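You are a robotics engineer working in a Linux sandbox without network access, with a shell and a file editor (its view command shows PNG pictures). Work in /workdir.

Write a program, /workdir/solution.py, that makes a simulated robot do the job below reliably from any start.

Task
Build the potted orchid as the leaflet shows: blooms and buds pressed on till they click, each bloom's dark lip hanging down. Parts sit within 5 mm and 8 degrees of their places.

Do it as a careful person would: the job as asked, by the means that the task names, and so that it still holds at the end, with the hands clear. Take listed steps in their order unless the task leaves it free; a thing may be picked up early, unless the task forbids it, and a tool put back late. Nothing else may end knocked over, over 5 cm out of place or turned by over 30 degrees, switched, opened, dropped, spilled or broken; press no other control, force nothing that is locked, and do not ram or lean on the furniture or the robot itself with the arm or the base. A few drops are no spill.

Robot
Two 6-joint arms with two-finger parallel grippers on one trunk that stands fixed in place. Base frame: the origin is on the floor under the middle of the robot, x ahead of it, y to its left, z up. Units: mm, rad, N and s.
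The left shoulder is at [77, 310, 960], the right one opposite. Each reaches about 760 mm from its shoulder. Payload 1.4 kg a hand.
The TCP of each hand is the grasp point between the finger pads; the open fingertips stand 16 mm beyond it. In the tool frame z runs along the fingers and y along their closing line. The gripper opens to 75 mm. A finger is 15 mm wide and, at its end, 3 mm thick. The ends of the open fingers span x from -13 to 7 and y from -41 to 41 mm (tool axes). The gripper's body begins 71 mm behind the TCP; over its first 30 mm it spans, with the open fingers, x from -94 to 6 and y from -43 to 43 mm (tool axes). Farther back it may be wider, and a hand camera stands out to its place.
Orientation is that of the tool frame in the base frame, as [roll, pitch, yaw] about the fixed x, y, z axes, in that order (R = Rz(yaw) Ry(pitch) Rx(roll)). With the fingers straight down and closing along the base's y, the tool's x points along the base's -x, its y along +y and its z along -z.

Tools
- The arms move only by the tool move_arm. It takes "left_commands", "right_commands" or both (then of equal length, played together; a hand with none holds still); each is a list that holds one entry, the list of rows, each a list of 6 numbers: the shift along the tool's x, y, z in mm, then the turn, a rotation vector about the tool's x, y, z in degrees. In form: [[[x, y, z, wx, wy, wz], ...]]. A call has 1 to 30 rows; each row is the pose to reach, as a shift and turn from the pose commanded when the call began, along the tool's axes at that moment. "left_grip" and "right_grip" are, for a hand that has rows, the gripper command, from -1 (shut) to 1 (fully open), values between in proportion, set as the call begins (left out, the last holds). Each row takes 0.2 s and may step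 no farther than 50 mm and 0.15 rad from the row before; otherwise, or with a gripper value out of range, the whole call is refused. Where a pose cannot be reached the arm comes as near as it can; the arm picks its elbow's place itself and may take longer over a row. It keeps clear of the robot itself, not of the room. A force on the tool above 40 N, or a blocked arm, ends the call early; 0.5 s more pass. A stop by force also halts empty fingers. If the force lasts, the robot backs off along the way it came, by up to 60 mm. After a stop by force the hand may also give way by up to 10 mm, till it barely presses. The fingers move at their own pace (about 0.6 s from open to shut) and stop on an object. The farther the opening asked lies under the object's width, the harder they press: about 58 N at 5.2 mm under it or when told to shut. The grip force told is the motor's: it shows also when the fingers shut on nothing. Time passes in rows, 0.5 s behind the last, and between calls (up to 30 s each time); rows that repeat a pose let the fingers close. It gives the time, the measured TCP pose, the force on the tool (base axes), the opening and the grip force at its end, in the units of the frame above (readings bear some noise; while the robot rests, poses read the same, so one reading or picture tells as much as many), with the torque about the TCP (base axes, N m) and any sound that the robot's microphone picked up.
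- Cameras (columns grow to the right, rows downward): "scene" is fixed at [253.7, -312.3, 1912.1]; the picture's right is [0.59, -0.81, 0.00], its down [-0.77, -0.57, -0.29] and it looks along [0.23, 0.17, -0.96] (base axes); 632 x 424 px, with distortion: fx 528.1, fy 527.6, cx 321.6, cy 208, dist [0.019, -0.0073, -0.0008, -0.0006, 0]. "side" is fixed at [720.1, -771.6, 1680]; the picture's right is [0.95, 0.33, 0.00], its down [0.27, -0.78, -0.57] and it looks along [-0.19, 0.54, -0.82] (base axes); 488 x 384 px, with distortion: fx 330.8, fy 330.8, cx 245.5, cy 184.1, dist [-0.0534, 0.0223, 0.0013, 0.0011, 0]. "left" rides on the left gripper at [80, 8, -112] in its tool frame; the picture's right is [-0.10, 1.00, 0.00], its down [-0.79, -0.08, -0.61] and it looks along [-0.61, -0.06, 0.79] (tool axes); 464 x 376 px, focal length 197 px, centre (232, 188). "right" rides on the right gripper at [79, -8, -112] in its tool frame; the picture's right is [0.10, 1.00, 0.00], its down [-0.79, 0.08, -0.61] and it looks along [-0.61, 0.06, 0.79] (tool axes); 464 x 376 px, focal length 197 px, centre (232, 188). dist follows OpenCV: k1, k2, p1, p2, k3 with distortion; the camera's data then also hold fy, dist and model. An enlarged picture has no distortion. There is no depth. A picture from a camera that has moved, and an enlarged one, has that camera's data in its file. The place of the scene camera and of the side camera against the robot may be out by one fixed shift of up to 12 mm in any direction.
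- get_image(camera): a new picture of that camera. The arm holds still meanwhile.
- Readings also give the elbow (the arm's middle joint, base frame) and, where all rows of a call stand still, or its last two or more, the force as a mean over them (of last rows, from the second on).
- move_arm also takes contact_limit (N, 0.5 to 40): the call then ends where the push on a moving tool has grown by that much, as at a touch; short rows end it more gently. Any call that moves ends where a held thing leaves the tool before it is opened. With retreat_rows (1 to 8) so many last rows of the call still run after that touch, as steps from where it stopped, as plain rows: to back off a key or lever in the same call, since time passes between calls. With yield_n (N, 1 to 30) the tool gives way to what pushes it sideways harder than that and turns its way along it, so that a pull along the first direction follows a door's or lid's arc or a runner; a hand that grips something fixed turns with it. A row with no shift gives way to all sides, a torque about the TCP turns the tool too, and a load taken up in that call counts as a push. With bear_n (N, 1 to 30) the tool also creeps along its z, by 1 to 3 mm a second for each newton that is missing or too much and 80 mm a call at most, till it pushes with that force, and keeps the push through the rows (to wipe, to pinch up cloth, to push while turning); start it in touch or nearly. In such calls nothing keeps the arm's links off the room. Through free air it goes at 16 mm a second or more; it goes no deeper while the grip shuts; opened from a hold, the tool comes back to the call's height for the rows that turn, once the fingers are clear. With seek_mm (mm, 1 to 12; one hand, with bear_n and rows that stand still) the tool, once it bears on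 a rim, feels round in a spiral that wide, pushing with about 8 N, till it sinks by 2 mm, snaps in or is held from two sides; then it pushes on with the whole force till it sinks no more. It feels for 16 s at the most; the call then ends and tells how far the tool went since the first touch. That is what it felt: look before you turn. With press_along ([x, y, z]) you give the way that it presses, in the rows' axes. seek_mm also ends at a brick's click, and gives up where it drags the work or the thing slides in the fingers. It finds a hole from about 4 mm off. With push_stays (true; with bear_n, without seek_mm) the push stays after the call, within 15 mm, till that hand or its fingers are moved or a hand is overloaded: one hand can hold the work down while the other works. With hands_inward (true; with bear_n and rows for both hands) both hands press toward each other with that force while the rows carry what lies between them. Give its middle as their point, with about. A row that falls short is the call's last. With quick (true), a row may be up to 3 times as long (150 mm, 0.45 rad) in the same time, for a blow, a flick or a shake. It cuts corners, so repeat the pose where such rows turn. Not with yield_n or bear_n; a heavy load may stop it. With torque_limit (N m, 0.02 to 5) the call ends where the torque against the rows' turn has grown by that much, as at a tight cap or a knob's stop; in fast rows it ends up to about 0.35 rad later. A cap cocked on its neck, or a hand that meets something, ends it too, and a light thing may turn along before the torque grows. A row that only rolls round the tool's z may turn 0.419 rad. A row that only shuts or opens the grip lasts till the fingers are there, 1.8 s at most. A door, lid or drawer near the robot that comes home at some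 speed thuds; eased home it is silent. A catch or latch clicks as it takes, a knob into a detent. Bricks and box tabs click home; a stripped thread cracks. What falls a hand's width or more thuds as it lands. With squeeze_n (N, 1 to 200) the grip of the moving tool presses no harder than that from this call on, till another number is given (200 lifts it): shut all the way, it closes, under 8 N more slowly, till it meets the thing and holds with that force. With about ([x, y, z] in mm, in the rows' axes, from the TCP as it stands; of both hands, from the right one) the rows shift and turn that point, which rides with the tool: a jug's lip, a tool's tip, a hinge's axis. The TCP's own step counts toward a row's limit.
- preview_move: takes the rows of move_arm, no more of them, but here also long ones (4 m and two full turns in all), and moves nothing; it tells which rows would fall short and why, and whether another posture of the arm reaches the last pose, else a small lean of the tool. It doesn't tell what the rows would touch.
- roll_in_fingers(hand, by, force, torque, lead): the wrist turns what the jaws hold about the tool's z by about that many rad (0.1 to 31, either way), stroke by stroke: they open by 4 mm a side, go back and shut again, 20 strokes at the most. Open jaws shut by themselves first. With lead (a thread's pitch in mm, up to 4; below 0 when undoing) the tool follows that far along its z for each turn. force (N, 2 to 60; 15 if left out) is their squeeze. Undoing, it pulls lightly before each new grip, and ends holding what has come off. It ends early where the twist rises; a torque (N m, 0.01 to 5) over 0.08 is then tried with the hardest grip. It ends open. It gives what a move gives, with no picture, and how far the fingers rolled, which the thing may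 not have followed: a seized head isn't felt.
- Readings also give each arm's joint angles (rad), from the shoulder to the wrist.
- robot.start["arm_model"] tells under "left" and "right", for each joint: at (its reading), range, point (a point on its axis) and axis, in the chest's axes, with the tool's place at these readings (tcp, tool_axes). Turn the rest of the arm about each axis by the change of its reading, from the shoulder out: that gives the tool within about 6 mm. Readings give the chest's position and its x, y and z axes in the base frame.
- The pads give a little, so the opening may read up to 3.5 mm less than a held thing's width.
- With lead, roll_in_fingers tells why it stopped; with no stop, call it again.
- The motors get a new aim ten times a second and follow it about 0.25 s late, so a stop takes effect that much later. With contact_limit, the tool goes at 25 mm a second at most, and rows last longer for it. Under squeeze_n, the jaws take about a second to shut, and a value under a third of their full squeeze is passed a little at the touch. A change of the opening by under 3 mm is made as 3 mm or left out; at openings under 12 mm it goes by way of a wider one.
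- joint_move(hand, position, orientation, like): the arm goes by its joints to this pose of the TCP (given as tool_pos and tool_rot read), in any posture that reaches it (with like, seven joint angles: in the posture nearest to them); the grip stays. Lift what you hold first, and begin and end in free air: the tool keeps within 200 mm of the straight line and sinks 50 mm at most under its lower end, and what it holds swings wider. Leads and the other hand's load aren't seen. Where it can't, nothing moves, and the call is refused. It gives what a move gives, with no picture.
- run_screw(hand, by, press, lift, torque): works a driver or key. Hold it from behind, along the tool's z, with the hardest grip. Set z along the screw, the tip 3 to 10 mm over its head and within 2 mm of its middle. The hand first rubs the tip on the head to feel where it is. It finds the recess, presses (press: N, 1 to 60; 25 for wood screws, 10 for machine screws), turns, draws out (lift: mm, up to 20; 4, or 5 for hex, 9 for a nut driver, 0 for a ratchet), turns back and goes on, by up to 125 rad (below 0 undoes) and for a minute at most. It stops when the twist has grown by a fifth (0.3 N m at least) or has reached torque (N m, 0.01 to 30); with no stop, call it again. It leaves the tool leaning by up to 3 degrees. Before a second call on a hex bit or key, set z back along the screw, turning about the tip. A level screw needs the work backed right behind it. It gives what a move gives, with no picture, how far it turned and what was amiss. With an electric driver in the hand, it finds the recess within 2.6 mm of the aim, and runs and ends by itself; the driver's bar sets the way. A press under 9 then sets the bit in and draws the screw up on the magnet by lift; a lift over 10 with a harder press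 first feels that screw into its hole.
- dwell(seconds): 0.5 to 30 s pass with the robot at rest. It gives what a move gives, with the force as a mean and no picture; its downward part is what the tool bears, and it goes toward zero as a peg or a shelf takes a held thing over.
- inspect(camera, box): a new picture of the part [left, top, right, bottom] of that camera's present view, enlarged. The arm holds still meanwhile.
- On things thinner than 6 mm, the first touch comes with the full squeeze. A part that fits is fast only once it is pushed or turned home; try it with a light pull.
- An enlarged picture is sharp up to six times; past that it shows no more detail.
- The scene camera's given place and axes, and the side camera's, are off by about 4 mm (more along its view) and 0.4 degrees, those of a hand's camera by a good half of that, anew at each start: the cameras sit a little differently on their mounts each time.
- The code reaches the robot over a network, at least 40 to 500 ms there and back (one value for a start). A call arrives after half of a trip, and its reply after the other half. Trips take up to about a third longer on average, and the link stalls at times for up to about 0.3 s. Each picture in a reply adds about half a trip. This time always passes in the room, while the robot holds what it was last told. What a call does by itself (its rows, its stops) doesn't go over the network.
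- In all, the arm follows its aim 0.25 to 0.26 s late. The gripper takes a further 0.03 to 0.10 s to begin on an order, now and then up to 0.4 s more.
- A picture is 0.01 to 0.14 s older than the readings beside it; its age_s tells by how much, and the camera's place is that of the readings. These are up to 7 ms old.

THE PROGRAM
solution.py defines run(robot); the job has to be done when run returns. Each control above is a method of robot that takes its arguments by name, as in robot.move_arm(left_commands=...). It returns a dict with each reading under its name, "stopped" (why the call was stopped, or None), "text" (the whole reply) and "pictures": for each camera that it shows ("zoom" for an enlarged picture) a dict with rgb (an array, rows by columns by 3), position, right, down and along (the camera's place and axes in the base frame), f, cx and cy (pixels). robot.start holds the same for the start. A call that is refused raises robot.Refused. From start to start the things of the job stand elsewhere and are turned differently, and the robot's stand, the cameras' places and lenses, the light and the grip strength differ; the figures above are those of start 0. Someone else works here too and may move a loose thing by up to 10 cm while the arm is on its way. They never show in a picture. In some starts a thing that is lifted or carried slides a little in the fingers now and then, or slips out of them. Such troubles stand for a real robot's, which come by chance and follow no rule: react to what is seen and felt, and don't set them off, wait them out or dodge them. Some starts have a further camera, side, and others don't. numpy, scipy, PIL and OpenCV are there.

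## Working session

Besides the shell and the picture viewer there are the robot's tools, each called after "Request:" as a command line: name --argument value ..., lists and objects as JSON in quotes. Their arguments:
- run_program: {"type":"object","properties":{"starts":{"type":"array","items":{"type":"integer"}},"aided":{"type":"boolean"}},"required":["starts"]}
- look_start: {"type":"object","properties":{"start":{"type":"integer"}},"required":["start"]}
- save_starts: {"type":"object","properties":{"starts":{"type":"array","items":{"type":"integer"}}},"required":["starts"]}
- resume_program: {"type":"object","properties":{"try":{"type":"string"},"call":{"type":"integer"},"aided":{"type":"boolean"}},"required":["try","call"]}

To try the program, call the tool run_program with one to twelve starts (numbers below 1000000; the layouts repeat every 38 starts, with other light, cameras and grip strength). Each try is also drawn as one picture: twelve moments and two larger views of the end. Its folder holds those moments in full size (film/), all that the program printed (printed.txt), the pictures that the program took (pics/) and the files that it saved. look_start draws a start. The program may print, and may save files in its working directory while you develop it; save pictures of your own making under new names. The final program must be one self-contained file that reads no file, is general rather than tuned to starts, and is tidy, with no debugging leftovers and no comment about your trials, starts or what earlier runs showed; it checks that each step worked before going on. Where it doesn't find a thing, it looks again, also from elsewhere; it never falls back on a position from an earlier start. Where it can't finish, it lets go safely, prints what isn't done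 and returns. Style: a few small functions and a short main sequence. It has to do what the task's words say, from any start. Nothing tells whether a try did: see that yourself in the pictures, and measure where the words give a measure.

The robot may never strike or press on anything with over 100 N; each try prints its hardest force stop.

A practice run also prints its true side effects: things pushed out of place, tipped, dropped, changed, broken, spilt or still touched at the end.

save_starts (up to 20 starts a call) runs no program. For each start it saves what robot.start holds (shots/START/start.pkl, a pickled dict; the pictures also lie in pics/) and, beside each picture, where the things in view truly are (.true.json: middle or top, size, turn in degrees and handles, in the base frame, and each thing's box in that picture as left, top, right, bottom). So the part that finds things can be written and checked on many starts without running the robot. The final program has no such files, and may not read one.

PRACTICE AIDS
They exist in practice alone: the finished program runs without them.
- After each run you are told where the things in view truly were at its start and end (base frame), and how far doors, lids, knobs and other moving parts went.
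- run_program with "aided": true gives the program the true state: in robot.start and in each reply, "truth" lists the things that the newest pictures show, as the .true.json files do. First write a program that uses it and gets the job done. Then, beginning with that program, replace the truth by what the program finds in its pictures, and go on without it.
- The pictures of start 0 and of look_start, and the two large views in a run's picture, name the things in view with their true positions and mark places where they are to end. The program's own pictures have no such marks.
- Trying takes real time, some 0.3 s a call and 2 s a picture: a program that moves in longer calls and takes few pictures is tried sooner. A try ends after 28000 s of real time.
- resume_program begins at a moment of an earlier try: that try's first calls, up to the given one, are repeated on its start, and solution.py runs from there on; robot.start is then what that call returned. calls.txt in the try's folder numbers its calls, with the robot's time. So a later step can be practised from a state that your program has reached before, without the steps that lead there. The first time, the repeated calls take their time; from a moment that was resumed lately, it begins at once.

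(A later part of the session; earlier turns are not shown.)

```bash
cd /workdir; cat dev/src/i_look.py dev/src/k_main.py
```

```text
# ---------------------------------------------------------------- looking closely

SURE, SEEN, GLIMPSED = 0.7, 0.42, 0.34  # shares of a thing's outline that a picture has to bear out; least before the dark soil
STAND_OFF = 70.0
PIVOTS = (Y, -15), (Y, 15), (Y, -32), (Y, 32), (X, -20), (X, 20)  # ways in which a thing may have turned between the pads


def coarse(view, factor):
    small = copy.copy(view)
    size = (view.shape[1] // factor, view.shape[0] // factor)
    whole = np.s_[:size[1] * factor, :size[0] * factor]
    small.rgb = cv2.resize(view.rgb[whole], size, interpolation=cv2.INTER_AREA)
    small.depth = cv2.resize(view.depth[whole], size, interpolation=cv2.INTER_NEAREST)
    small.f, small.centre, small.shape = view.f / factor, (view.centre + 0.5) / factor - 0.5, size[::-1]
    small.maps, small.blur = {}, 0.5
    return small


def refine(estimates):
    """Fit from coarse to fine."""
    sharp = [e.views for e in estimates]
    for e in estimates:
        e.views = [coarse(view, int(np.clip(round(view.scale(apply(e.T, e.model.middle)) / 1.6), 1, 6))) for view in e.views]
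    fit(estimates, (10, 7, 4))
    moved = [view.camera for view in estimates[0].views]
    for e, views in zip(estimates, sharp):
        e.views = views
    return fit(estimates, (8, 5, 4, 3), moved)


def sighted_pose(cell, views, thing):
    """A thing's pose shifted to where some views show it together with all that sits on it."""
    axes = np.concatenate([view.camera[:3, :2].T for view in views])
    shifts = np.concatenate([sighted_shift(view, cell.shapes(thing)) for view in views])
    return shift(*np.linalg.solve(axes.T @ axes + 0.05 * np.eye(3), axes.T @ shifts)) @ thing.T


def other_guesses(cell, views, thing):
    """Poses worth trying for a thing that isn't quite where it was expected."""
    view = cell.masked(views[0], thing)
    T = slide(view, thing.model, thing.T, 25)
    rolled = [T @ turn(Z, roll) for roll in range(30, 360, 30) if thing.kind == "bloom"]
    if isinstance(thing.parent, Arm):
        return [T] + rolled + [slide(view, thing.model, thing.parent.T @ pivoted(*pivot) @ thing.local, 18) for pivot in PIVOTS]
    if thing.kind in STEMS and thing.parent:
        outward = np.sign(STEMS[thing.kind][-1, 0])
        swung = [thing.T @ turn(Y, outward * yaw) @ turn(X, -tilt) for yaw, tilt in ((3.5, 0), (-3.5, 0), (1, 2), (-1, -2), (4, 3))]
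        return [T, sighted_pose(cell, views, thing)] + swung
    if not thing.loose:
        return [T, sighted_pose(cell, views, thing)] + rolled
    slid = apply(T, thing.model.middle)
    resting = guesses(view, [thing.kind], thing.middle, 30)[:4] if thing.kind not in STEMS else []
    return ([shift(*view.at_height(view.project(slid), thing.middle[2]) - slid) @ T]
            + [along_sight(view, kind, U, cell.things) for _, kind, U in resting])


def locate(cell, things, views):
    """Set the poses of things, bases first, from some views; tell whether they show them. The pot may be hidden by what sits in it."""
    found = refine(cell.estimates(things, views))
    if min(e.share for e in found) < SURE:
        starts = []
        for thing, first in zip(things, found):
            poses = other_guesses(cell, views, thing) if first.share < SURE else []
            others = [refine(cell.estimates([thing], views, [T]))[0] for T in poses]
            starts.append(max([first] + others, key=lambda e: e.share + 0.08 * (e is first)))
        if starts != found:
            found = refine(cell.estimates(things, views, [e.T for e in starts]))
    seen = [e for thing, e in zip(things, found) if e.share > (GLIMPSED if things[0].kind == "pot" and isinstance(thing.parent, Arm) else SEEN)]
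    for thing, e in zip(things, found):
        if any(e in (part, part.base) for part in seen):
            thing.T = e.T
    return all(e in seen or thing.kind == "pot" and len(things) > 1 for thing, e in zip(things, found))


def close_views(cell, arms, thing, point, radius):
    """Views that show things as the first arm has to reach them. A second camera tells how they lie to each other.

    As the arms don't quite agree, it takes its bearings from the first hand if that holds something, else from a thing.
    """
    first = arms[0]
    marks = [(gripper_model(first.width), first.T), *cell.shapes(first.held)] if first.held else cell.shapes(thing)
    views = [cell.photo(arm, point, radius, () if arm is first else marks) for arm in arms]
    for view, doubt in zip(views, (0.2, 2)):
        view.doubt = view.doubt * doubt
    return views


def look(cell, arms, things, point, radius):
    return locate(cell, things, close_views(cell, arms, things[0], point, radius))


def patches(cell, view, kind):
    """A view without the known things that look like a kind, and points on the lines of sight to what is left of its colour."""
    view, colour = view.copy(), MODELS[kind].colours[0]
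    for thing in cell.things:
        if thing.kind in ("bloom", "leaflet") or thing.kind in RESTS and kind != "bloom":
            view.hide(thing.model, thing.T, 4 * view.scale(thing.middle))
    return view, [point for area, point, _ in blobs(view, colour, cell.table)[:4] if area > SEARCH[colour][0] / 2]


def find_stray(cell, kind, views):
    """Add a thing that two views show where none is known, however it lies. Return it, if there is one."""
    (first, ones), (second, others) = (patches(cell, view, kind) for view in views)
    eyes, radius = [view.camera[:3, 3] for view in views], MODELS[kind].radius
    for one, other in itertools.product(ones, others):
        rays = unit([one - eyes[0], eyes[1] - other])
        lengths, miss = np.linalg.lstsq(rays.T, eyes[1] - eyes[0], rcond=None)[:2]
        thing = Thing(kind, shift(*eyes[0] + lengths[0] * rays[0] - MODELS[kind].middle))
        if miss.sum() < (radius / 2 + 3) ** 2 and -radius / 2 < thing.middle[2] - TABLE < 250:
            poses = [T for view in (first, second) for _, _, T in guesses(view, [kind], thing.middle, radius / 2 + 5, ANY_WAY)[:6]]
            found = max((refine(cell.estimates([thing], views, [T]))[0] for T in poses), key=lambda e: e.share)
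            thing.T, alike = found.T, [t for t in cell.things if t.model.colours == thing.model.colours]
            if found.share > 0.48 and all(np.linalg.norm(t.middle - thing.middle) > radius / 2 for t in alike):
                cell.things.append(thing)
                return thing
    return None


def examine(cell, arm, thing, P=None):
    """Locate a loose thing from aside and then from short of the tool pose P, or from above. Return it as it is found, if it is there."""
    space, focus = cell.space(), apply(P, 9 * Z) if thing.kind in STEMS and P is not None else thing.middle
    for ahead in 110, 180, 260:
        qs, sights = cell.viewpoints(arm, focus, (15, 0, ahead), space)
        if len(qs) > 3:
            break
    if not len(qs):
        raise Trouble(f"the {arm.side} camera can't get near a {thing.kind}")
    k = (sights[:, 2] if P is None else travel(qs, arm.joints(P)) + 1000 * (sights[:, 2] > -0.6)).argmin()
    end, sight = qs[k], sights[k]
    for last in () if P is None else [P @ shift(-8, 0, -STAND_OFF)]:
        if space.room(arm, last[None], arm.width)[0] > 10 and past_robot((last @ arm.mount)[:3, 3], focus):
            end, sight = arm.joints(last), unit(focus - (last @ arm.mount)[:3, 3])
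    cost = 0.3 * travel(qs, arm.q) + travel(qs, end) + 3000 * np.maximum(sights @ sight - 0.83, 0) + 2000 * np.maximum(sights[:, 2] + 0.6, 0)
    views = []
    for q in qs[cost.argmin()], end:
        cell.go(arm, q)
        views.insert(0, cell.photo(arm, focus, min(thing.model.radius + 18, 85)))
    if not locate(cell, [thing], views):
        cell.forget(thing)
        cell.missed.append(thing)
        thing = find_stray(cell, thing.kind, views)
    return thing


def visible(eyes, points, balls):
    """The share of the points that each eye sees past the balls."""
    rays = eyes[:, None] - points
    offsets = balls[:, :3] - points[:, None]
    along = np.einsum("epk,pbk->epb", unit(rays), offsets)
    blocked = (along > 6) & (along < np.linalg.norm(rays, axis=2)[..., None]) & (np.sum(offsets ** 2, 2) - along ** 2 < (balls[:, 3] + 1) ** 2)
    return 1 - blocked.any(2).mean(1)


def watch(cell, arm, points, axis, slant, elsewhere=False):
    """Bring a camera to where it sees some points past the other hand, at about that cosine to an axis. Tell if it got there."""
    worker, focus = cell.other(arm), points.mean(0)
    near = [t for t in cell.plant if np.linalg.norm(t.middle - focus) < t.model.radius + 80]
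    balls = np.concatenate([worker.balls(worker.q)[0]] + [thing_balls(t.model, t.T, 2.5) for t in near])
    greens = np.concatenate([thing_balls(t.model, t.T, 3) for t in cell.plant if t.kind != "bloom"])
    moves = [0 * Z, -35 * axis, -30 * axis - BACK_OFF * worker.T[:3, 2]] if worker.held else [0 * Z]
    space, options = cell.space(balls=np.concatenate([worker.balls(worker.q, load=worker.load)[0] + [*move, 0] for move in moves]), berth=18), []
    for ahead in (90, 170, 280):
        qs, sights = cell.viewpoints(arm, focus, (15, 0, ahead), space, 20)
        steep, alike, same = (np.abs(sights @ unit(v)) for v in (axis, focus - worker.eye[:3, 3], focus - arm.eye[:3, 3]))
        askew = 1 - (unit(sights - np.outer(sights @ axis, axis)) @ worker.T[:3, 1]) ** 2
        moved = 2 * same ** 8 if elsewhere else travel(qs, arm.q) / 1500
        options += zip(ahead / 250 + 3 * (steep - slant) ** 2 + alike ** 4 + askew ** 2 * bool(worker.held) + moved, qs)
    options = sorted(options, key=lambda option: option[0])[:240]
    if not options:
        return False
    cost, qs = (np.array(v) for v in zip(*options))
    eyes = (arm.kin.chain(qs)[0] @ arm.mount)[:, :3, 3]
    for weight, places, obstacles in (4, eyes, balls), (1.5, 3 * focus - 2 * eyes, greens):
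        cost -= weight * np.concatenate([visible(part, points, obstacles) for part in np.array_split(places, len(eyes) // 20 + 1)])
    for q in qs[np.argsort(cost)[:12:5]]:
        with contextlib.suppress(Trouble):
            cell.go(arm, q, yields=False)
            return True
    return False


def search(cell):
    """Fold the arms back and find anew what lies on the table. What isn't seen is taken to lie where it was."""
    unseen = None
    for which in range(len(PARKS)):
        for arm in cell.arms:
            cell.park(arm, which)
        if unseen is None:
            unseen = [t for t in cell.things if t.loose or t.kind in ("pot", "rack") and not cell.seated]
            cell.things = [t for t in cell.things if t not in unseen]
        cell.survey()
        if all(len(cell.all(kind)) == n for kind, n in COUNTS.items() if not unseen or kind not in FIXTURES):
            break
    for thing in unseen:
        alike = cell.all(thing.kind)
        if len(alike) < COUNTS[thing.kind] and all(np.linalg.norm(t.middle - thing.middle) > 30 for t in alike):
            cell.things.append(thing)


def look_down(cell, spot, shunned=Z):
    """A wide view of a spot on the table, from above but not along a shunned line of sight; None if no camera gets there."""
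    arm = cell.nearer(spot)
    qs, sights = cell.viewpoints(arm, spot, (70, 0, 230), cell.space(), 30)
    if not len(qs):
        return None
    cost = sights[:, 2] + 5 * np.maximum(sights @ shunned - 0.87, 0) + travel(qs, arm.q) / 5000 + cell.rng.random(len(qs)) / 5
    cell.go(arm, qs[cost.argmin()])
    return cell.photo(arm, spot, 130)


def sweep(cell, kind):
    """Look over the table with the hands' cameras, from the pot outward, until loose things of a kind turn up."""
    if cell.fruitless.count(kind) > 2:
        raise Trouble(f"no {kind} has turned up")
    spots = box(cell.table[0, 0] + np.array([80, 250, 420]), np.linspace(cell.table[0, 1] + 90, cell.table[1, 1] - 90, 7), [TABLE])
    for view in filter(None, (look_down(cell, spot) for spot in spots[np.argsort(np.linalg.norm(spots - cell.pot.middle, axis=1))])):
        find_things(view.copy(), cell.things, cell.table)
        for point in patches(cell, view, kind)[1][:2]:
            if not cell.loose(kind) and (second := look_down(cell, point, unit(point - view.camera[:3, 3]))):
                find_stray(cell, kind, [second, view])
        if cell.loose(kind):
            return cell.loose(kind)
    cell.fruitless.append(kind)
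    raise Trouble(f"no {kind} is left on the table")


# ---------------------------------------------------------------- the job

def prepare(cell):
    for arm in cell.arms:
        arm.follow(paced([arm.q, PARKS[0]]))
    search(cell)


def askew(seat, along, degrees):
    return degrees > 7.5 or along > 3.5 and seat.base == "pot"


def build_step(cell, seat):
    """Put a part into its seat, and see to it till it is home and straight."""
    arms = [] if seat in cell.seated else put_in(cell, bring(cell, seat), seat)
    for effort in range(5):
        thing, offset = cell.seated[seat], check_seat(cell, arms, seat)
        if offset is None and not thing.clicked:
            cell.forget(thing)
            raise Trouble(f"the {seat.kind} isn't in its seat")
        if offset and askew(seat, *offset):
            arms = regrip(cell, seat)
        elif seat.base != "pot" and not thing.clicked and (effort < 2 or offset[0] > 1.2):
            arms = pinch(cell, seat, thing, effort)
        else:
            cell.done.add(seat)
            return
    raise Trouble(f"the {seat.kind} doesn't sit right")


def build(cell):
    """Do the steps that are still open, in the leaflet's order. Of the long leaves, the one toward the table's middle comes first."""
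    for seat in (SEATS[1::-1] if cell.pot.T[1, 3] > 0 else SEATS[:2]) + SEATS[2:]:
        if seat not in cell.done and any(part.kind == seat.base for part in cell.plant):
            attempt(cell, build_step, seat)


def review(cell):
    """Look at every part once more; one that has shifted since it was put in counts as not done."""
    for seat in [seat for seat in SEATS if seat in cell.done]:
        offset = check_seat(cell, [], seat)
        if offset and askew(seat, *offset):
            cell.done.remove(seat)


def free_hands(cell):
    """Fold back the empty arms, and lay down what the others hold."""
    for arm in sorted(cell.arms, key=lambda arm: arm.held is not None):
        with contextlib.suppress(Trouble):
            if arm.held:
                check_hold(cell, arm)
                lay_down(cell, arm, find_spare_place(cell, arm))
            cell.park(arm)
    if any(arm.held for arm in cell.arms):
        raise Trouble("a hand finds no way to lay down what it holds")


def withdraw(cell):
    free_hands(cell)
    for arm in cell.arms:
        cell.park(arm)


def attempt(cell, step, *details, tries=8):
    """Do a step; if it goes wrong, see where things are now and start it afresh, another way. Tell whether it was done."""
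    for arm in cell.arms:
        arm.setbacks, arm.tried = [], []
    for i in range(tries):
        try:
            if i or any(arm.held for arm in cell.arms):
                free_hands(cell)
                search(cell)
            step(cell, *details)
            return True
        except (Trouble, ValueError, cell.robot.Refused) as trouble:
            print(f"{step.__name__}: {trouble}")
            for arm in cell.arms:
                arm.setbacks.append(arm.q)
    return False


def run(robot):
    cell = Cell(robot)
    if attempt(cell, prepare) and attempt(cell, calibrate):
        attempt(cell, place_pot)
        attempt(cell, clear_away, tries=3)
        build(cell)
        attempt(cell, review, tries=2)
        build(cell)
    attempt(cell, withdraw)
    undone = [f"{seat.kind} on the {seat.base}" for seat in SEATS if seat not in cell.done]
    print("Not done: " + ", ".join(undone) if undone else "The orchid is built.")
```

```bash
cd /workdir; cat dev/src/j_hand.py
```

```text
# ---------------------------------------------------------------- taking things and laying them down

EMPTY = 2.0  # mm of opening under which the fingers hold nothing
GRIP_FORCES = {"bloom": 20, "bud": 25, "long leaf": 35, "short leaf": 35, "tall spike": 45, "short spike": 45}


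def come_in(arm, P):
    """Bring the fingers from their back-off to the tool pose P."""
    arm.approach(P @ shift(z=-20), -12 * P[:3, 2], 1.3, 10 * Z, 3)
    arm.enter(P, P[:3, 2])


def grasp(cell, arm, thing, k):
    """Shut the fingers on a thing with one of its grasps."""
    grasps = grasps_of(thing.kind)
    P = thing.T @ grasps.T[k]
    arm.grip(grasps.opening[k])
    cell.go(arm, arm.joints(P @ shift(z=-BACK_OFF)))
    come_in(arm, P)
    arm.tried.append((thing.kind, k))
    if gap(arm.T, P)[0] < 6:
        arm.grip(0, GRIP_FORCES[thing.kind])
    if arm.width < EMPTY or not -7 < arm.width - grasps.width[k] < 5:
        arm.grip(grasps.opening[k])
        arm.back_off(BACK_OFF)
        raise Trouble(f"the fingers missed a {thing.kind}")
    arm.take(thing)
    thing.local = shift(y=-apply(thing.local, apply(grasps.T[k], 9 * Z))[1]) @ thing.local


def check_hold(cell, arm):
    """See how the thing lies in the hand, or that it is gone."""
    thing, local = arm.held, arm.held.local
    if arm.width < EMPTY:
        arm.let_go(20)
        cell.forget(thing)
        raise Trouble(f"a {thing.kind} isn't in the hand")
    views = close_views(cell, [arm], thing, apply(arm.T, 12 * Z), min(thing.model.radius + 18, 70))
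    for pivot in 0, -70, 70, -140, 140:
        thing.local = pivoted(Y, pivot) @ local
        if locate(cell, [thing], views):
            return
    thing.local = local


def comes_along(cell, arm, rack, foot):
    """Whether the rack has come up with a leaf that was lifted from a place in it."""
    views = [cell.photo(arm, foot, 110)]
    found = max((refine(cell.estimates([rack], views, [T]))[0] for T in (rack.T, shift(*LIFT) @ rack.T)), key=lambda e: e.share)
    return found.share > GLIMPSED and apply(found.T @ inv(rack.T), foot)[2] > foot[2] + 12


def lift(cell, arm):
    """Lift what a hand has grasped. A leaf that is wedged in the rack is lowered again and rocked free."""
    start, foot, t = arm.aim, arm.held.T[:3, 3], np.linspace(0, 1, 60)
    racks = [rack for rack in cell.all("rack") if "leaf" in arm.held.kind and ground([rack], foot[None])[0] > foot[2] + 8]
    for degrees in 0, 3, 4.5, 6:
        if degrees:
            rocked = [shift(*foot + (12 + 16 * s) * Z) @ turn(X, degrees * np.sin(6 * np.pi * s)) @ turn(Y, degrees * np.sin(10 * np.pi * s)) for s in t]
            arm.follow(arm.joints(np.array(rocked) @ shift(*-foot - 12 * Z) @ start))
        arm.straight(shift(*LIFT) @ start, 5.0)
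        if not any(comes_along(cell, arm, rack, foot) for rack in racks):
            return
        arm.straight(start)
    release(cell, arm)
    raise Trouble("a leaf is wedged in the rack")


def pick_up(cell, thing, goal, relayed=False):
    """Lift a thing with a grasp that suits a goal. Return the arm, or None if a close look shows that there is no such grasp."""
    kind, (cost, arm, k) = thing.kind, best_grasp(cell, thing, goal, relayed=relayed)
    if cost < np.inf:
        thing = examine(cell, arm, thing, thing.T @ grasps_of(kind).T[k])
        if not thing:
            raise Trouble(f"a {kind} isn't where it was")
        cost, arm, k = best_grasp(cell, thing, goal, [arm], relayed)
    if cost == np.inf:
        return None
    grasp(cell, arm, thing, k)
    lift(cell, arm)
    check_hold(cell, arm)
    return arm


def hand_over(cell, giver, goal):
    """Pass the held thing to the other hand, which takes it so that it can go to a goal. Return that arm."""
    thing, taker, grasps = giver.held, cell.other(giver), grasps_of(giver.held.kind)
    T, k = find_meeting(cell, giver, goal)
    cell.go(giver, giver.joints(T))
    check_hold(cell, giver)
    cell.go(taker, taker.joints(thing.T @ grasps.T[k] @ shift(z=-BACK_OFF)))
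    if not look(cell, [taker, giver], [thing], apply(thing.T @ grasps.T[k], 9 * Z), min(thing.model.radius + 18, 70)):
        raise Trouble(f"the {taker.side} camera doesn't see the {thing.kind} in the other hand")
    grasp(cell, taker, thing, k)
    giver.let_go(giver.width + 15, taker)
    giver.back_off(BACK_OFF)
    check_hold(cell, taker)
    return taker


def release(cell, arm, base=None):
    """Open as far as there is room, and draw back."""
    openings = np.maximum(arm.width + np.array([20, 16, 11]), 14)
    room = cell.space().clearance(carry(np.tile(arm.T, (3, 1, 1)), hand_balls(openings)), 2, False)
    arm.let_go(openings[room.argmax()], base)
    arm.back_off(BACK_OFF)


def lay_down(cell, arm, T):
    """Lay the held thing down at a pose, or as near above it as the hand can go."""
    cell.go(arm, arm.joints(shift(*LIFT) @ T @ inv(arm.held.local)))
    check_hold(cell, arm)
    P = T @ inv(arm.held.local)
    balls = carry(P[None], hand_balls(arm.width + 12))[0]
    sunk = (ground(cell.things, balls[:, :3]) + balls[:, 3] - balls[:, 2]).max()
    arm.enter(shift(z=max(sunk, 0) + 0.5) @ P, -Z)
    release(cell, arm)


def rake(cell, thing):
    """Draw a thing that no hand reaches nearer with the tang of a long leaf, and see where it has got to."""
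    hooks = hook_poses(cell, thing)
    arm = fetch(cell, "long leaf", Station(hooks, 50 * hooks[0, :3, 0], cell.space()))
    start, end = longest_stroke(cell, arm, hooks)
    cell.go(arm, arm.joints(shift(*LIFT) @ start @ inv(arm.held.local)))
    check_hold(cell, arm)
    for T in shift(*LIFT) @ start, start, end, shift(*LIFT) @ end @ shift(-5):
        arm.straight(T @ inv(arm.held.local), 3.0)
    thing.T = end @ inv(start) @ thing.T
    lay_down(cell, arm, find_spare_place(cell, arm))
    search(cell)


def move_aside(cell, thing, stopover):
    """Lay a thing down at a stopover. If none was found, look closely, and rake in what can't be grasped. Tell whether to go on."""
    if stopover is None:
        planned = best_grasp(cell, thing, None)[0] < np.inf
        thing = examine(cell, cell.nearer(thing.middle), thing)
        if not thing or best_grasp(cell, thing, None)[0] < np.inf:
            return not (thing and planned)
        if thing.kind not in FLOWERS or not cell.loose("long leaf"):
            return False
        rake(cell, thing)
    elif arm := pick_up(cell, thing, stopover):
        lay_down(cell, arm, stopover.poses[0])
    return True


def fetch(cell, kind, goal):
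    """Take a loose thing of a kind so that it can go to a goal, and return the arm."""
    for detours in range(5):
        thing, way = choose_way(cell, cell.loose(kind) or sweep(cell, kind), goal, DETOUR * (1 + 2 * detours))
        if way not in (DIRECT, RELAYED):
            if not move_aside(cell, thing, way):
                raise Trouble(f"no hand gets hold of a {kind}")
        elif arm := pick_up(cell, thing, goal, way is RELAYED):
            return hand_over(cell, arm, goal) if way is RELAYED else arm
    raise Trouble(f"no grasp takes a {kind} to its place")


# ---------------------------------------------------------------- moving the pot

FLAT = 40  # degrees of tilt from which a hand's camera is too low to see the soil between the fingers
POT_GRIPS = [(turn(Z, yaw) @ shift(max(tilt - 30, 0) / 5, 0, SOIL - np.interp(tilt, (35, 70), (5, 1))) @ turn(Y, 180 - tilt) @ shift(-1, 0, -15),
              53.5 if yaw % 180 else 65.5, tilt)  # fingertips in two opposite slots, their opening and their tilt
             for yaw in range(0, 360, 90) for tilt in (-5, 5, 15, 25, 35, 45, 52, 58, 64, 70)]


def clear_away(cell, track=np.zeros((0, 3))):
    """Move aside what lies in the pot's track or would be out of reach beside it; without a track, beside the plant."""
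    plant, last, stuck = finished_plant(cell.place if len(track) else cell.pot.T), {seat.kind: i for i, seat in enumerate(SEATS)}, []

    def hinders(thing):
        later = cell.space(without=[thing, cell.pot], more=plant[:1 if len(track) else last[thing.kind] + 1])
        return in_track(thing, track) or easiest(cell.arms, thing.kind, Station(thing.T, LIFT, later)) == np.inf

    for _ in range(14):
        thing = next(filter(hinders, sorted((t for t in cell.things if t.loose and t not in stuck), key=lambda t: t.middle[0])), None)
        if thing is None:
            break
        future = plant[:last[thing.kind] + 1]
        if not move_aside(cell, thing, find_stopover(cell, thing, seat_station(cell, SEATS[last[thing.kind]], future), track, future)[1]):
            stuck.append(thing)
    if any(t.loose and in_track(t, track) for t in cell.things):
        raise Trouble("something stays in the pot's way")


def choose_pot_grip(cell, path):
    """The arm, grip and opening that take the pot farthest along a path, and that part of the path. A flat hand takes it a short way only."""
    space, options = cell.space(without=[cell.pot]), []
    for arm in cell.arms:
        for grip, opening, tilt in POT_GRIPS:
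            poses = np.r_[[shift(z=30) @ cell.pot.T, cell.pot.T], path[:14] if tilt > FLAT else path] @ grip
            margin = np.where(space.room(arm, poses, opening) > 8, arm.kin.inverse(poses)[1], 0)
            n = np.r_[margin > 0.06, False].argmin()
            options.append((n + margin[:n].min(initial=1) - max(tilt - FLAT, 0) / 50, arm, grip, opening, path[:max(n - 2, 0)]))
    _, arm, grip, opening, stretch = max(options, key=lambda option: option[0])
    if not len(stretch):
        raise Trouble("no hand can move the pot")
    return arm, grip, opening, stretch


def sight_soil(cell, arm, anew=False):
    """Locate the pot, from where the camera is or from a place nearby that is above the soil."""
    soil = apply(cell.pot.T, SOIL * Z)
    if anew:
        qs, sights = cell.viewpoints(arm, soil, (15, 0, 120), cell.space())
        cell.go(arm, qs[(travel(qs, arm.q) + 3000 * np.maximum(sights[:, 2] + 0.6, 0)).argmin()])
    if not look(cell, [arm], [cell.pot], soil, 70):
        raise Trouble("the pot isn't where it was")


def drag_pot(cell, path):
    """Hook the fingertips into two slots, and slide the pot along a path as far as that grip allows."""
    pot = cell.pot
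    arm, grip, opening, path = choose_pot_grip(cell, path)
    flat = angle(grip[:3, 2], -Z) > FLAT
    cell.park(cell.other(arm))
    arm.grip(opening)
    cell.go(arm, arm.joints(shift(z=28) @ pot.T @ grip))
    if flat:
        sight_soil(cell, arm, True)
        cell.go(arm, arm.joints(shift(z=28) @ pot.T @ grip))
    for height in 14, 9:
        if not flat:
            sight_soil(cell, arm)
        arm.approach(shift(z=height) @ pot.T @ grip, 10 * Z, 0.8, 15 * Z, 3)
    try:
        arm.enter(shift(z=-4 * flat) @ pot.T @ grip, -Z)
        arm.grip(0, 40)
        if abs(arm.width - opening + 3.5) > 2.5:
            raise Trouble("the fingertips missed the pot's slots")
        held = inv(arm.T) @ pot.T
        arm.follow(arm.joints(shift(z=pot.T[2, 3] - TABLE + 2 - 6 * flat) @ path @ inv(held)))
        pot.T = upright(arm.T @ held, 7)
        for _ in range(0 if flat else 5):
            sight_soil(cell, arm)
            held, behind = inv(arm.T) @ pot.T, twist(inv(pot.T) @ path[-1]) * [1, 1, 0, 0, 0, 1]
            if np.hypot(*behind[:2]) < 3 and abs(behind[5]) < 0.025:
                break
            arm.straight(pot.T @ untwist(0.9 * behind) @ inv(pot.T) @ arm.aim, 3.0)
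            pot.T = upright(arm.T @ held, 7)
    finally:
        arm.straight(arm.T)
        arm.grip(opening)
        arm.straight(shift(z=35) @ arm.aim, 5.0)
    sight_soil(cell, arm, flat)


def place_pot(cell):
    """Bring the pot to where both hands can work on the whole plant."""
    if cell.place is None:
        cell.place = choose_pot_place(cell)
    track = pot_track(cell.pot.T, cell.place)
    shoved = [rack for rack in cell.all("rack") if (ground([rack], track) > TABLE).any()]
    ahead = [points[ground(shoved, points) == TABLE] for points in (rack.skin - SHOVE * X for rack in shoved)]
    clear_away(cell, np.concatenate([track, *ahead]))
    for _ in range(7):
        if np.less(gap(upright(cell.pot.T), cell.place), (7, 3)).all():
            break
        drag_pot(cell, pot_path(upright(cell.pot.T), cell.place))
    else:
        raise Trouble("the pot doesn't get to its place")
    if shoved:
        search(cell)


# ---------------------------------------------------------------- putting parts in

def mouth(seat, base):
    """The frame at which a part first meets its seat; z is the way out."""
    return base.T @ shift(*seat.T[:3, 3] + seat.depth * Z)


def watch_seat(cell, arm, seat, elsewhere=False):
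    M = mouth(seat, cell.one(seat.base))
    heights, slant = ([4, 22], 0.6) if seat.base == "pot" else ([-6, 7], 0.15)
    return watch(cell, arm, apply(M, box([-4, 4], [-4, 4], heights)), M[:3, 2], slant, elsewhere)


def bring_pot_along(pot, spike, before):
    """Put a change of a spike's pose in the pot down to the pot, as far as the play in its slot doesn't explain it."""
    T, root, yaw = spike.T, SPIKE_DEPTH * Y, np.degrees(np.arctan2(-spike.local[1, 2], -spike.local[0, 2]))
    turned = pot.T @ turn(Z, yaw - np.clip(yaw, -4.5, 4.5))
    pot.T = shift(*apply(T, root) - apply(turned @ before, root)) @ turned
    spike.T = T


def sight_seat(cell, arms, seat, thing):
    """Locate a part and what takes it; tell whether both are seen."""
    base = cell.one(seat.base)
    if base is cell.pot:
        return look(cell, arms, [base, thing], (mouth(seat, base)[:3, 3] + thing.T[:3, 3]) / 2 + 12 * Z, 75)
    before = base.local
    seen = look(cell, arms, [base, thing], (mouth(seat, base)[:3, 3] + thing.middle) / 2, 48)
    bring_pot_along(cell.pot, base, before)
    return seen


def sight_held(cell, arms, seat):
    """Locate the held part and what takes it; the other camera moves if it has to."""
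    for second_try in False, True:
        if (not second_try or watch_seat(cell, arms[-1], seat, True)) and sight_seat(cell, arms, seat, arms[0].held):
            return
    raise Trouble(f"the {seat.kind} isn't seen at its seat")


def choose_variant(cell, arm, seat, goal):
    """The way round in which the held part goes into its seat most easily, or None if it lies badly in the hand."""
    base, space, to_tool = cell.one(seat.base), cell.space(), inv(arm.held.local)
    poses = [base.T @ shift(z=height) @ seat.variants @ to_tool for height in (seat.slack, seat.depth + HOVER)]
    room = np.minimum(*[space.room(arm, T, arm.width + 11, enough=8) for T in poses])
    cost = np.minimum(strain(arm, poses[0]), 2) + np.minimum(goal.crowding(arm, goal.poses @ to_tool, np.full(len(room), arm.width + 10)), 4)
    merit = np.where(room > -3, room - 2 * cost - travel(arm.kin.inverse(poses[1])[0], arm.q) / 400, -np.inf)
    return seat.variants[merit.argmax()] if room.max() > -3 else None


def nearest_variant(seat, thing, base):
    return min(seat.variants, key=lambda variant: gap(base.T @ variant, thing.T)[1])


def trial_pose(base, variant, misses):
    """A part's seated pose; after misses, one that is a little aside, each time another way."""
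    return base.T @ shift(*turn(Z, 137 * misses)[:3, 0] * min(0.4 * misses, 1.6)) @ variant


def work_in(cell, arms, seat, variant):
    """Work the held part into its seat by short pushes, looking after each. Where it catches, aim off against its drift."""
    arm, thing, base, firm = arms[0], arms[0].held, cell.one(seat.base), seat.base == "pot"
    last, stuck, pushes, misses, hindered, hover, drift = np.inf, 0, 0, 0, 0, 5 if firm else 2, np.zeros(3)
    for _ in range(36):
        across, along, degrees = seat.offset(thing, base)
        stuck, last, inside_by = stuck + 1 if along > last - 0.7 else 0, along, seat.depth - along
        way, goal, to_tool = base.T[:3, 2], trial_pose(base, variant, misses), inv(thing.local)
        aside = np.cross(way, np.cross(thing.T[:3, 3] - goal[:3, 3], way))
        astray = np.linalg.norm(aside)
        if along < seat.slack and across < (5 if firm else 3) and degrees < 4.5 + stuck or inside_by > 15 and stuck > 2:
            return
        if firm and inside_by > 5.5 and across < 5:
            goal[:3, 3] = apply(thing.T, variant[2, :3] * inside_by / 2) - way * (inside_by / 2 + min(along + 3, 14))
            arm.wiggle(goal @ to_tool, -way, 1.2, min(3.0 * stuck + 2, 12))
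        elif pushes < (5 if firm and inside_by > 1.5 else 3) and inside_by > -4 - hover and astray < (3 if pushes else 1.5 + 0.5 * firm) and degrees < 4 + pushes:
            step = 4.5 + (0 if firm else 1.5 * pushes) - min(inside_by, 0)
            force = min(4.0 * pushes, 12) if firm and inside_by > -0.7 else 0
            arm.wiggle(shift(*way * max(along - step, -1 - 2 * stuck) - drift * (inside_by < 1.5)) @ goal @ to_tool, -way, 1.2 + 0.3 * pushes, force)
            pushes += 1
        else:
            if pushes and inside_by < 1.5 and astray > 2:
                drift = drift + aside * (0.7 if seat.kind in STEMS else 0.25)
            misses, pushes, last = misses + (pushes > 0), 0, np.inf
            if inside_by > -1:
                arm.relax()
                arm.straight(shift(*way * (inside_by + 12) + (0 if firm else aside / max(astray / 2, 1))) @ arm.aim, 2.5)
            else:
                goal = shift(*way * (seat.depth + hover)) @ trial_pose(base, variant, misses)
                hindered += arm.approach(goal @ to_tool, 10 * way, 0.7 + 0.6 * firm, thing.local[:3, 3], 3) > 3 + firm
        if hindered > 3 or misses > 6:
            break
        sight_held(cell, arms, seat)
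    raise Trouble(f"the {seat.kind} doesn't go in")


def ease_off(cell, arms, seat, rest):
    """Let a spike that was pushed back come forward to its rest pose, with the held part still deep on its peg."""
    arm, spike = arms[0], cell.one(seat.base)
    for _ in range(5):
        bent = (inv(spike.T @ seat.T) @ rest @ seat.T)[2, 3]
        if bent < 2 or seat.offset(arm.held, spike)[1] > 3.1:
            break
        arm.straight(shift(*spike.T[:3, 2] * np.clip(bent / 2, 1.5, 3)) @ arm.aim, 0.6)
        sight_held(cell, arms, seat)
    if (along := seat.offset(arm.held, spike)[1]) > 3.5:
        arm.straight(shift(*spike.T[:3, 2] * (2.5 - along)) @ arm.aim, 0.6)


def press_home(cell, arms, seat, rest):
    """Pinch the held part on with the other hand. Failing that, leave it so that the spike doesn't fling it off when it is let go."""
    thing = arms[0].held
    for effort in range(4):
        with contextlib.suppress(Trouble):
            pinch(cell, seat, thing, effort)
        if thing.clicked:
            return
        if not effort:
            ease_off(cell, arms, seat, rest)
    arms[0].slacken()


def bring(cell, seat):
    """Fetch a part and hold it before its seat. Return the arm."""
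    goal = seat_station(cell, seat, cell.plant)
    arm = fetch(cell, seat.kind, goal)
    if choose_variant(cell, arm, seat, goal) is None:
        arm = hand_over(cell, arm, goal)
    variant = choose_variant(cell, arm, seat, goal)
    if variant is None:
        raise Trouble(f"the {seat.kind} lies badly in the hand")
    cell.go(arm, arm.joints(cell.one(seat.base).T @ shift(z=seat.depth + HOVER) @ variant @ inv(arm.held.local)))
    return arm


def put_in(cell, arm, seat):
    """Work the part that a hand holds at its seat in while the other camera watches, press it home and let go. Return the arms that see it."""
    thing, base, helper = arm.held, cell.one(seat.base), cell.other(arm)
    arms, variant = [arm, helper], nearest_variant(seat, thing, base)
    try:
        if not watch_seat(cell, helper, seat):
            raise Trouble(f"the {helper.side} camera can't watch the {seat.kind} go in")
        sight_held(cell, arms, seat)
        rest = base.T
        work_in(cell, arms, seat, variant)
        if seat.base != "pot":
            press_home(cell, arms, seat, rest)
    except Trouble:
        arm.straight(shift(*base.T[:3, 2] * max(seat.depth + HOVER - seat.offset(thing, base)[1], 0)) @ arm.aim)
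        raise
    arm.relax()
    release(cell, arm, base)
    thing.local[:2, 3] = seat.T[:2, 3]
    if thing.clicked:
        thing.local = variant.copy()
    cell.seated[seat] = thing
    return arms if base is cell.pot else [arm]


def check_seat(cell, arms, seat):
    """How far a part is out of its seat (along, degrees), seen from where some cameras are or else from elsewhere; None if it isn't there."""
    thing = cell.seated[seat]
    nearest = min(cell.arms, key=lambda arm: np.linalg.norm(arm.eye[:3, 3] - thing.middle))
    for arm, elsewhere in (None, False), (nearest, False), (cell.other(nearest), False), (nearest, True):
        if (watch_seat(cell, arm, seat, elsewhere) if arm else arms) and sight_seat(cell, [arm] if arm else arms, seat, thing):
            across, along, degrees = seat.offset(thing, thing.parent)
            if across < 5 and along < seat.depth:
                return along, degrees
        thing.local = nearest_variant(seat, thing, thing.parent)
    return None


def regrip(cell, seat):
    """Take hold of a part that sits askew or short, and work it in again."""
    thing = cell.seated[seat]
    cost, arm, k = best_grasp(cell, thing, None)
    if cost == np.inf:
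        raise Trouble(f"no hand gets at the {seat.kind} in its seat")
    grasp(cell, arm, thing, k)
    del cell.seated[seat]
    return put_in(cell, arm, seat)


def aim_pinch(cell, arm, seat, thing, P):
    """A tool pose at a peg, set right by a look. While the other hand holds the part, its own view of things is kept."""
    spike, holder, known = cell.one(seat.base), thing.parent, [(part, part.local) for part in cell.things]
    on_spike = inv(spike.T) @ P
    thing.attach(spike)
    sight_seat(cell, [arm], seat, thing)
    P, thing.parent = spike.T @ on_spike, holder
    for part, local in known if holder is not spike else ():
        part.local = local
    return P


def pinch(cell, seat, thing, effort=0):
    """Squeeze a bloom or bud onto its peg, harder and harder till it clicks; the other hand may still hold it. Return the arm."""
    spike, opening, free = cell.one(seat.base), pinch_opening(seat.kind), [arm for arm in cell.arms if not arm.held]
    space = cell.space() if thing.parent is spike else cell.space(balls=thing.parent.balls(thing.parent.q)[0], berth=0)
    poses, cost = clear_pinches(cell.table, seat.kind, spike.T @ seat.T, [t for t in cell.plant if t is not thing])
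    cost, arm, k = cheapest(free, lambda arm: rank_pinches(arm, seat.kind, poses, cost + effort * cell.rng.random(len(cost)), space))
    if cost == np.inf:
        raise Trouble(f"no hand gets to pinch the {seat.kind}")
    arm.setbacks.append(arm.joints(poses[k]))
    arm.grip(opening)
    cell.go(arm, arm.joints(poses[k] @ shift(z=-BACK_OFF)))
    start, arm.heard = arm.aim, ""
    try:
        come_in(arm, aim_pinch(cell, arm, seat, thing, poses[k]))
        for force in 34, 45, 58:
            if not thing.clicked:
                arm.grip(0, force)
                thing.clicked = "snap" in arm.heard
    finally:
        arm.grip(opening)
        arm.straight(start, 7.0)
    return [arm]
```

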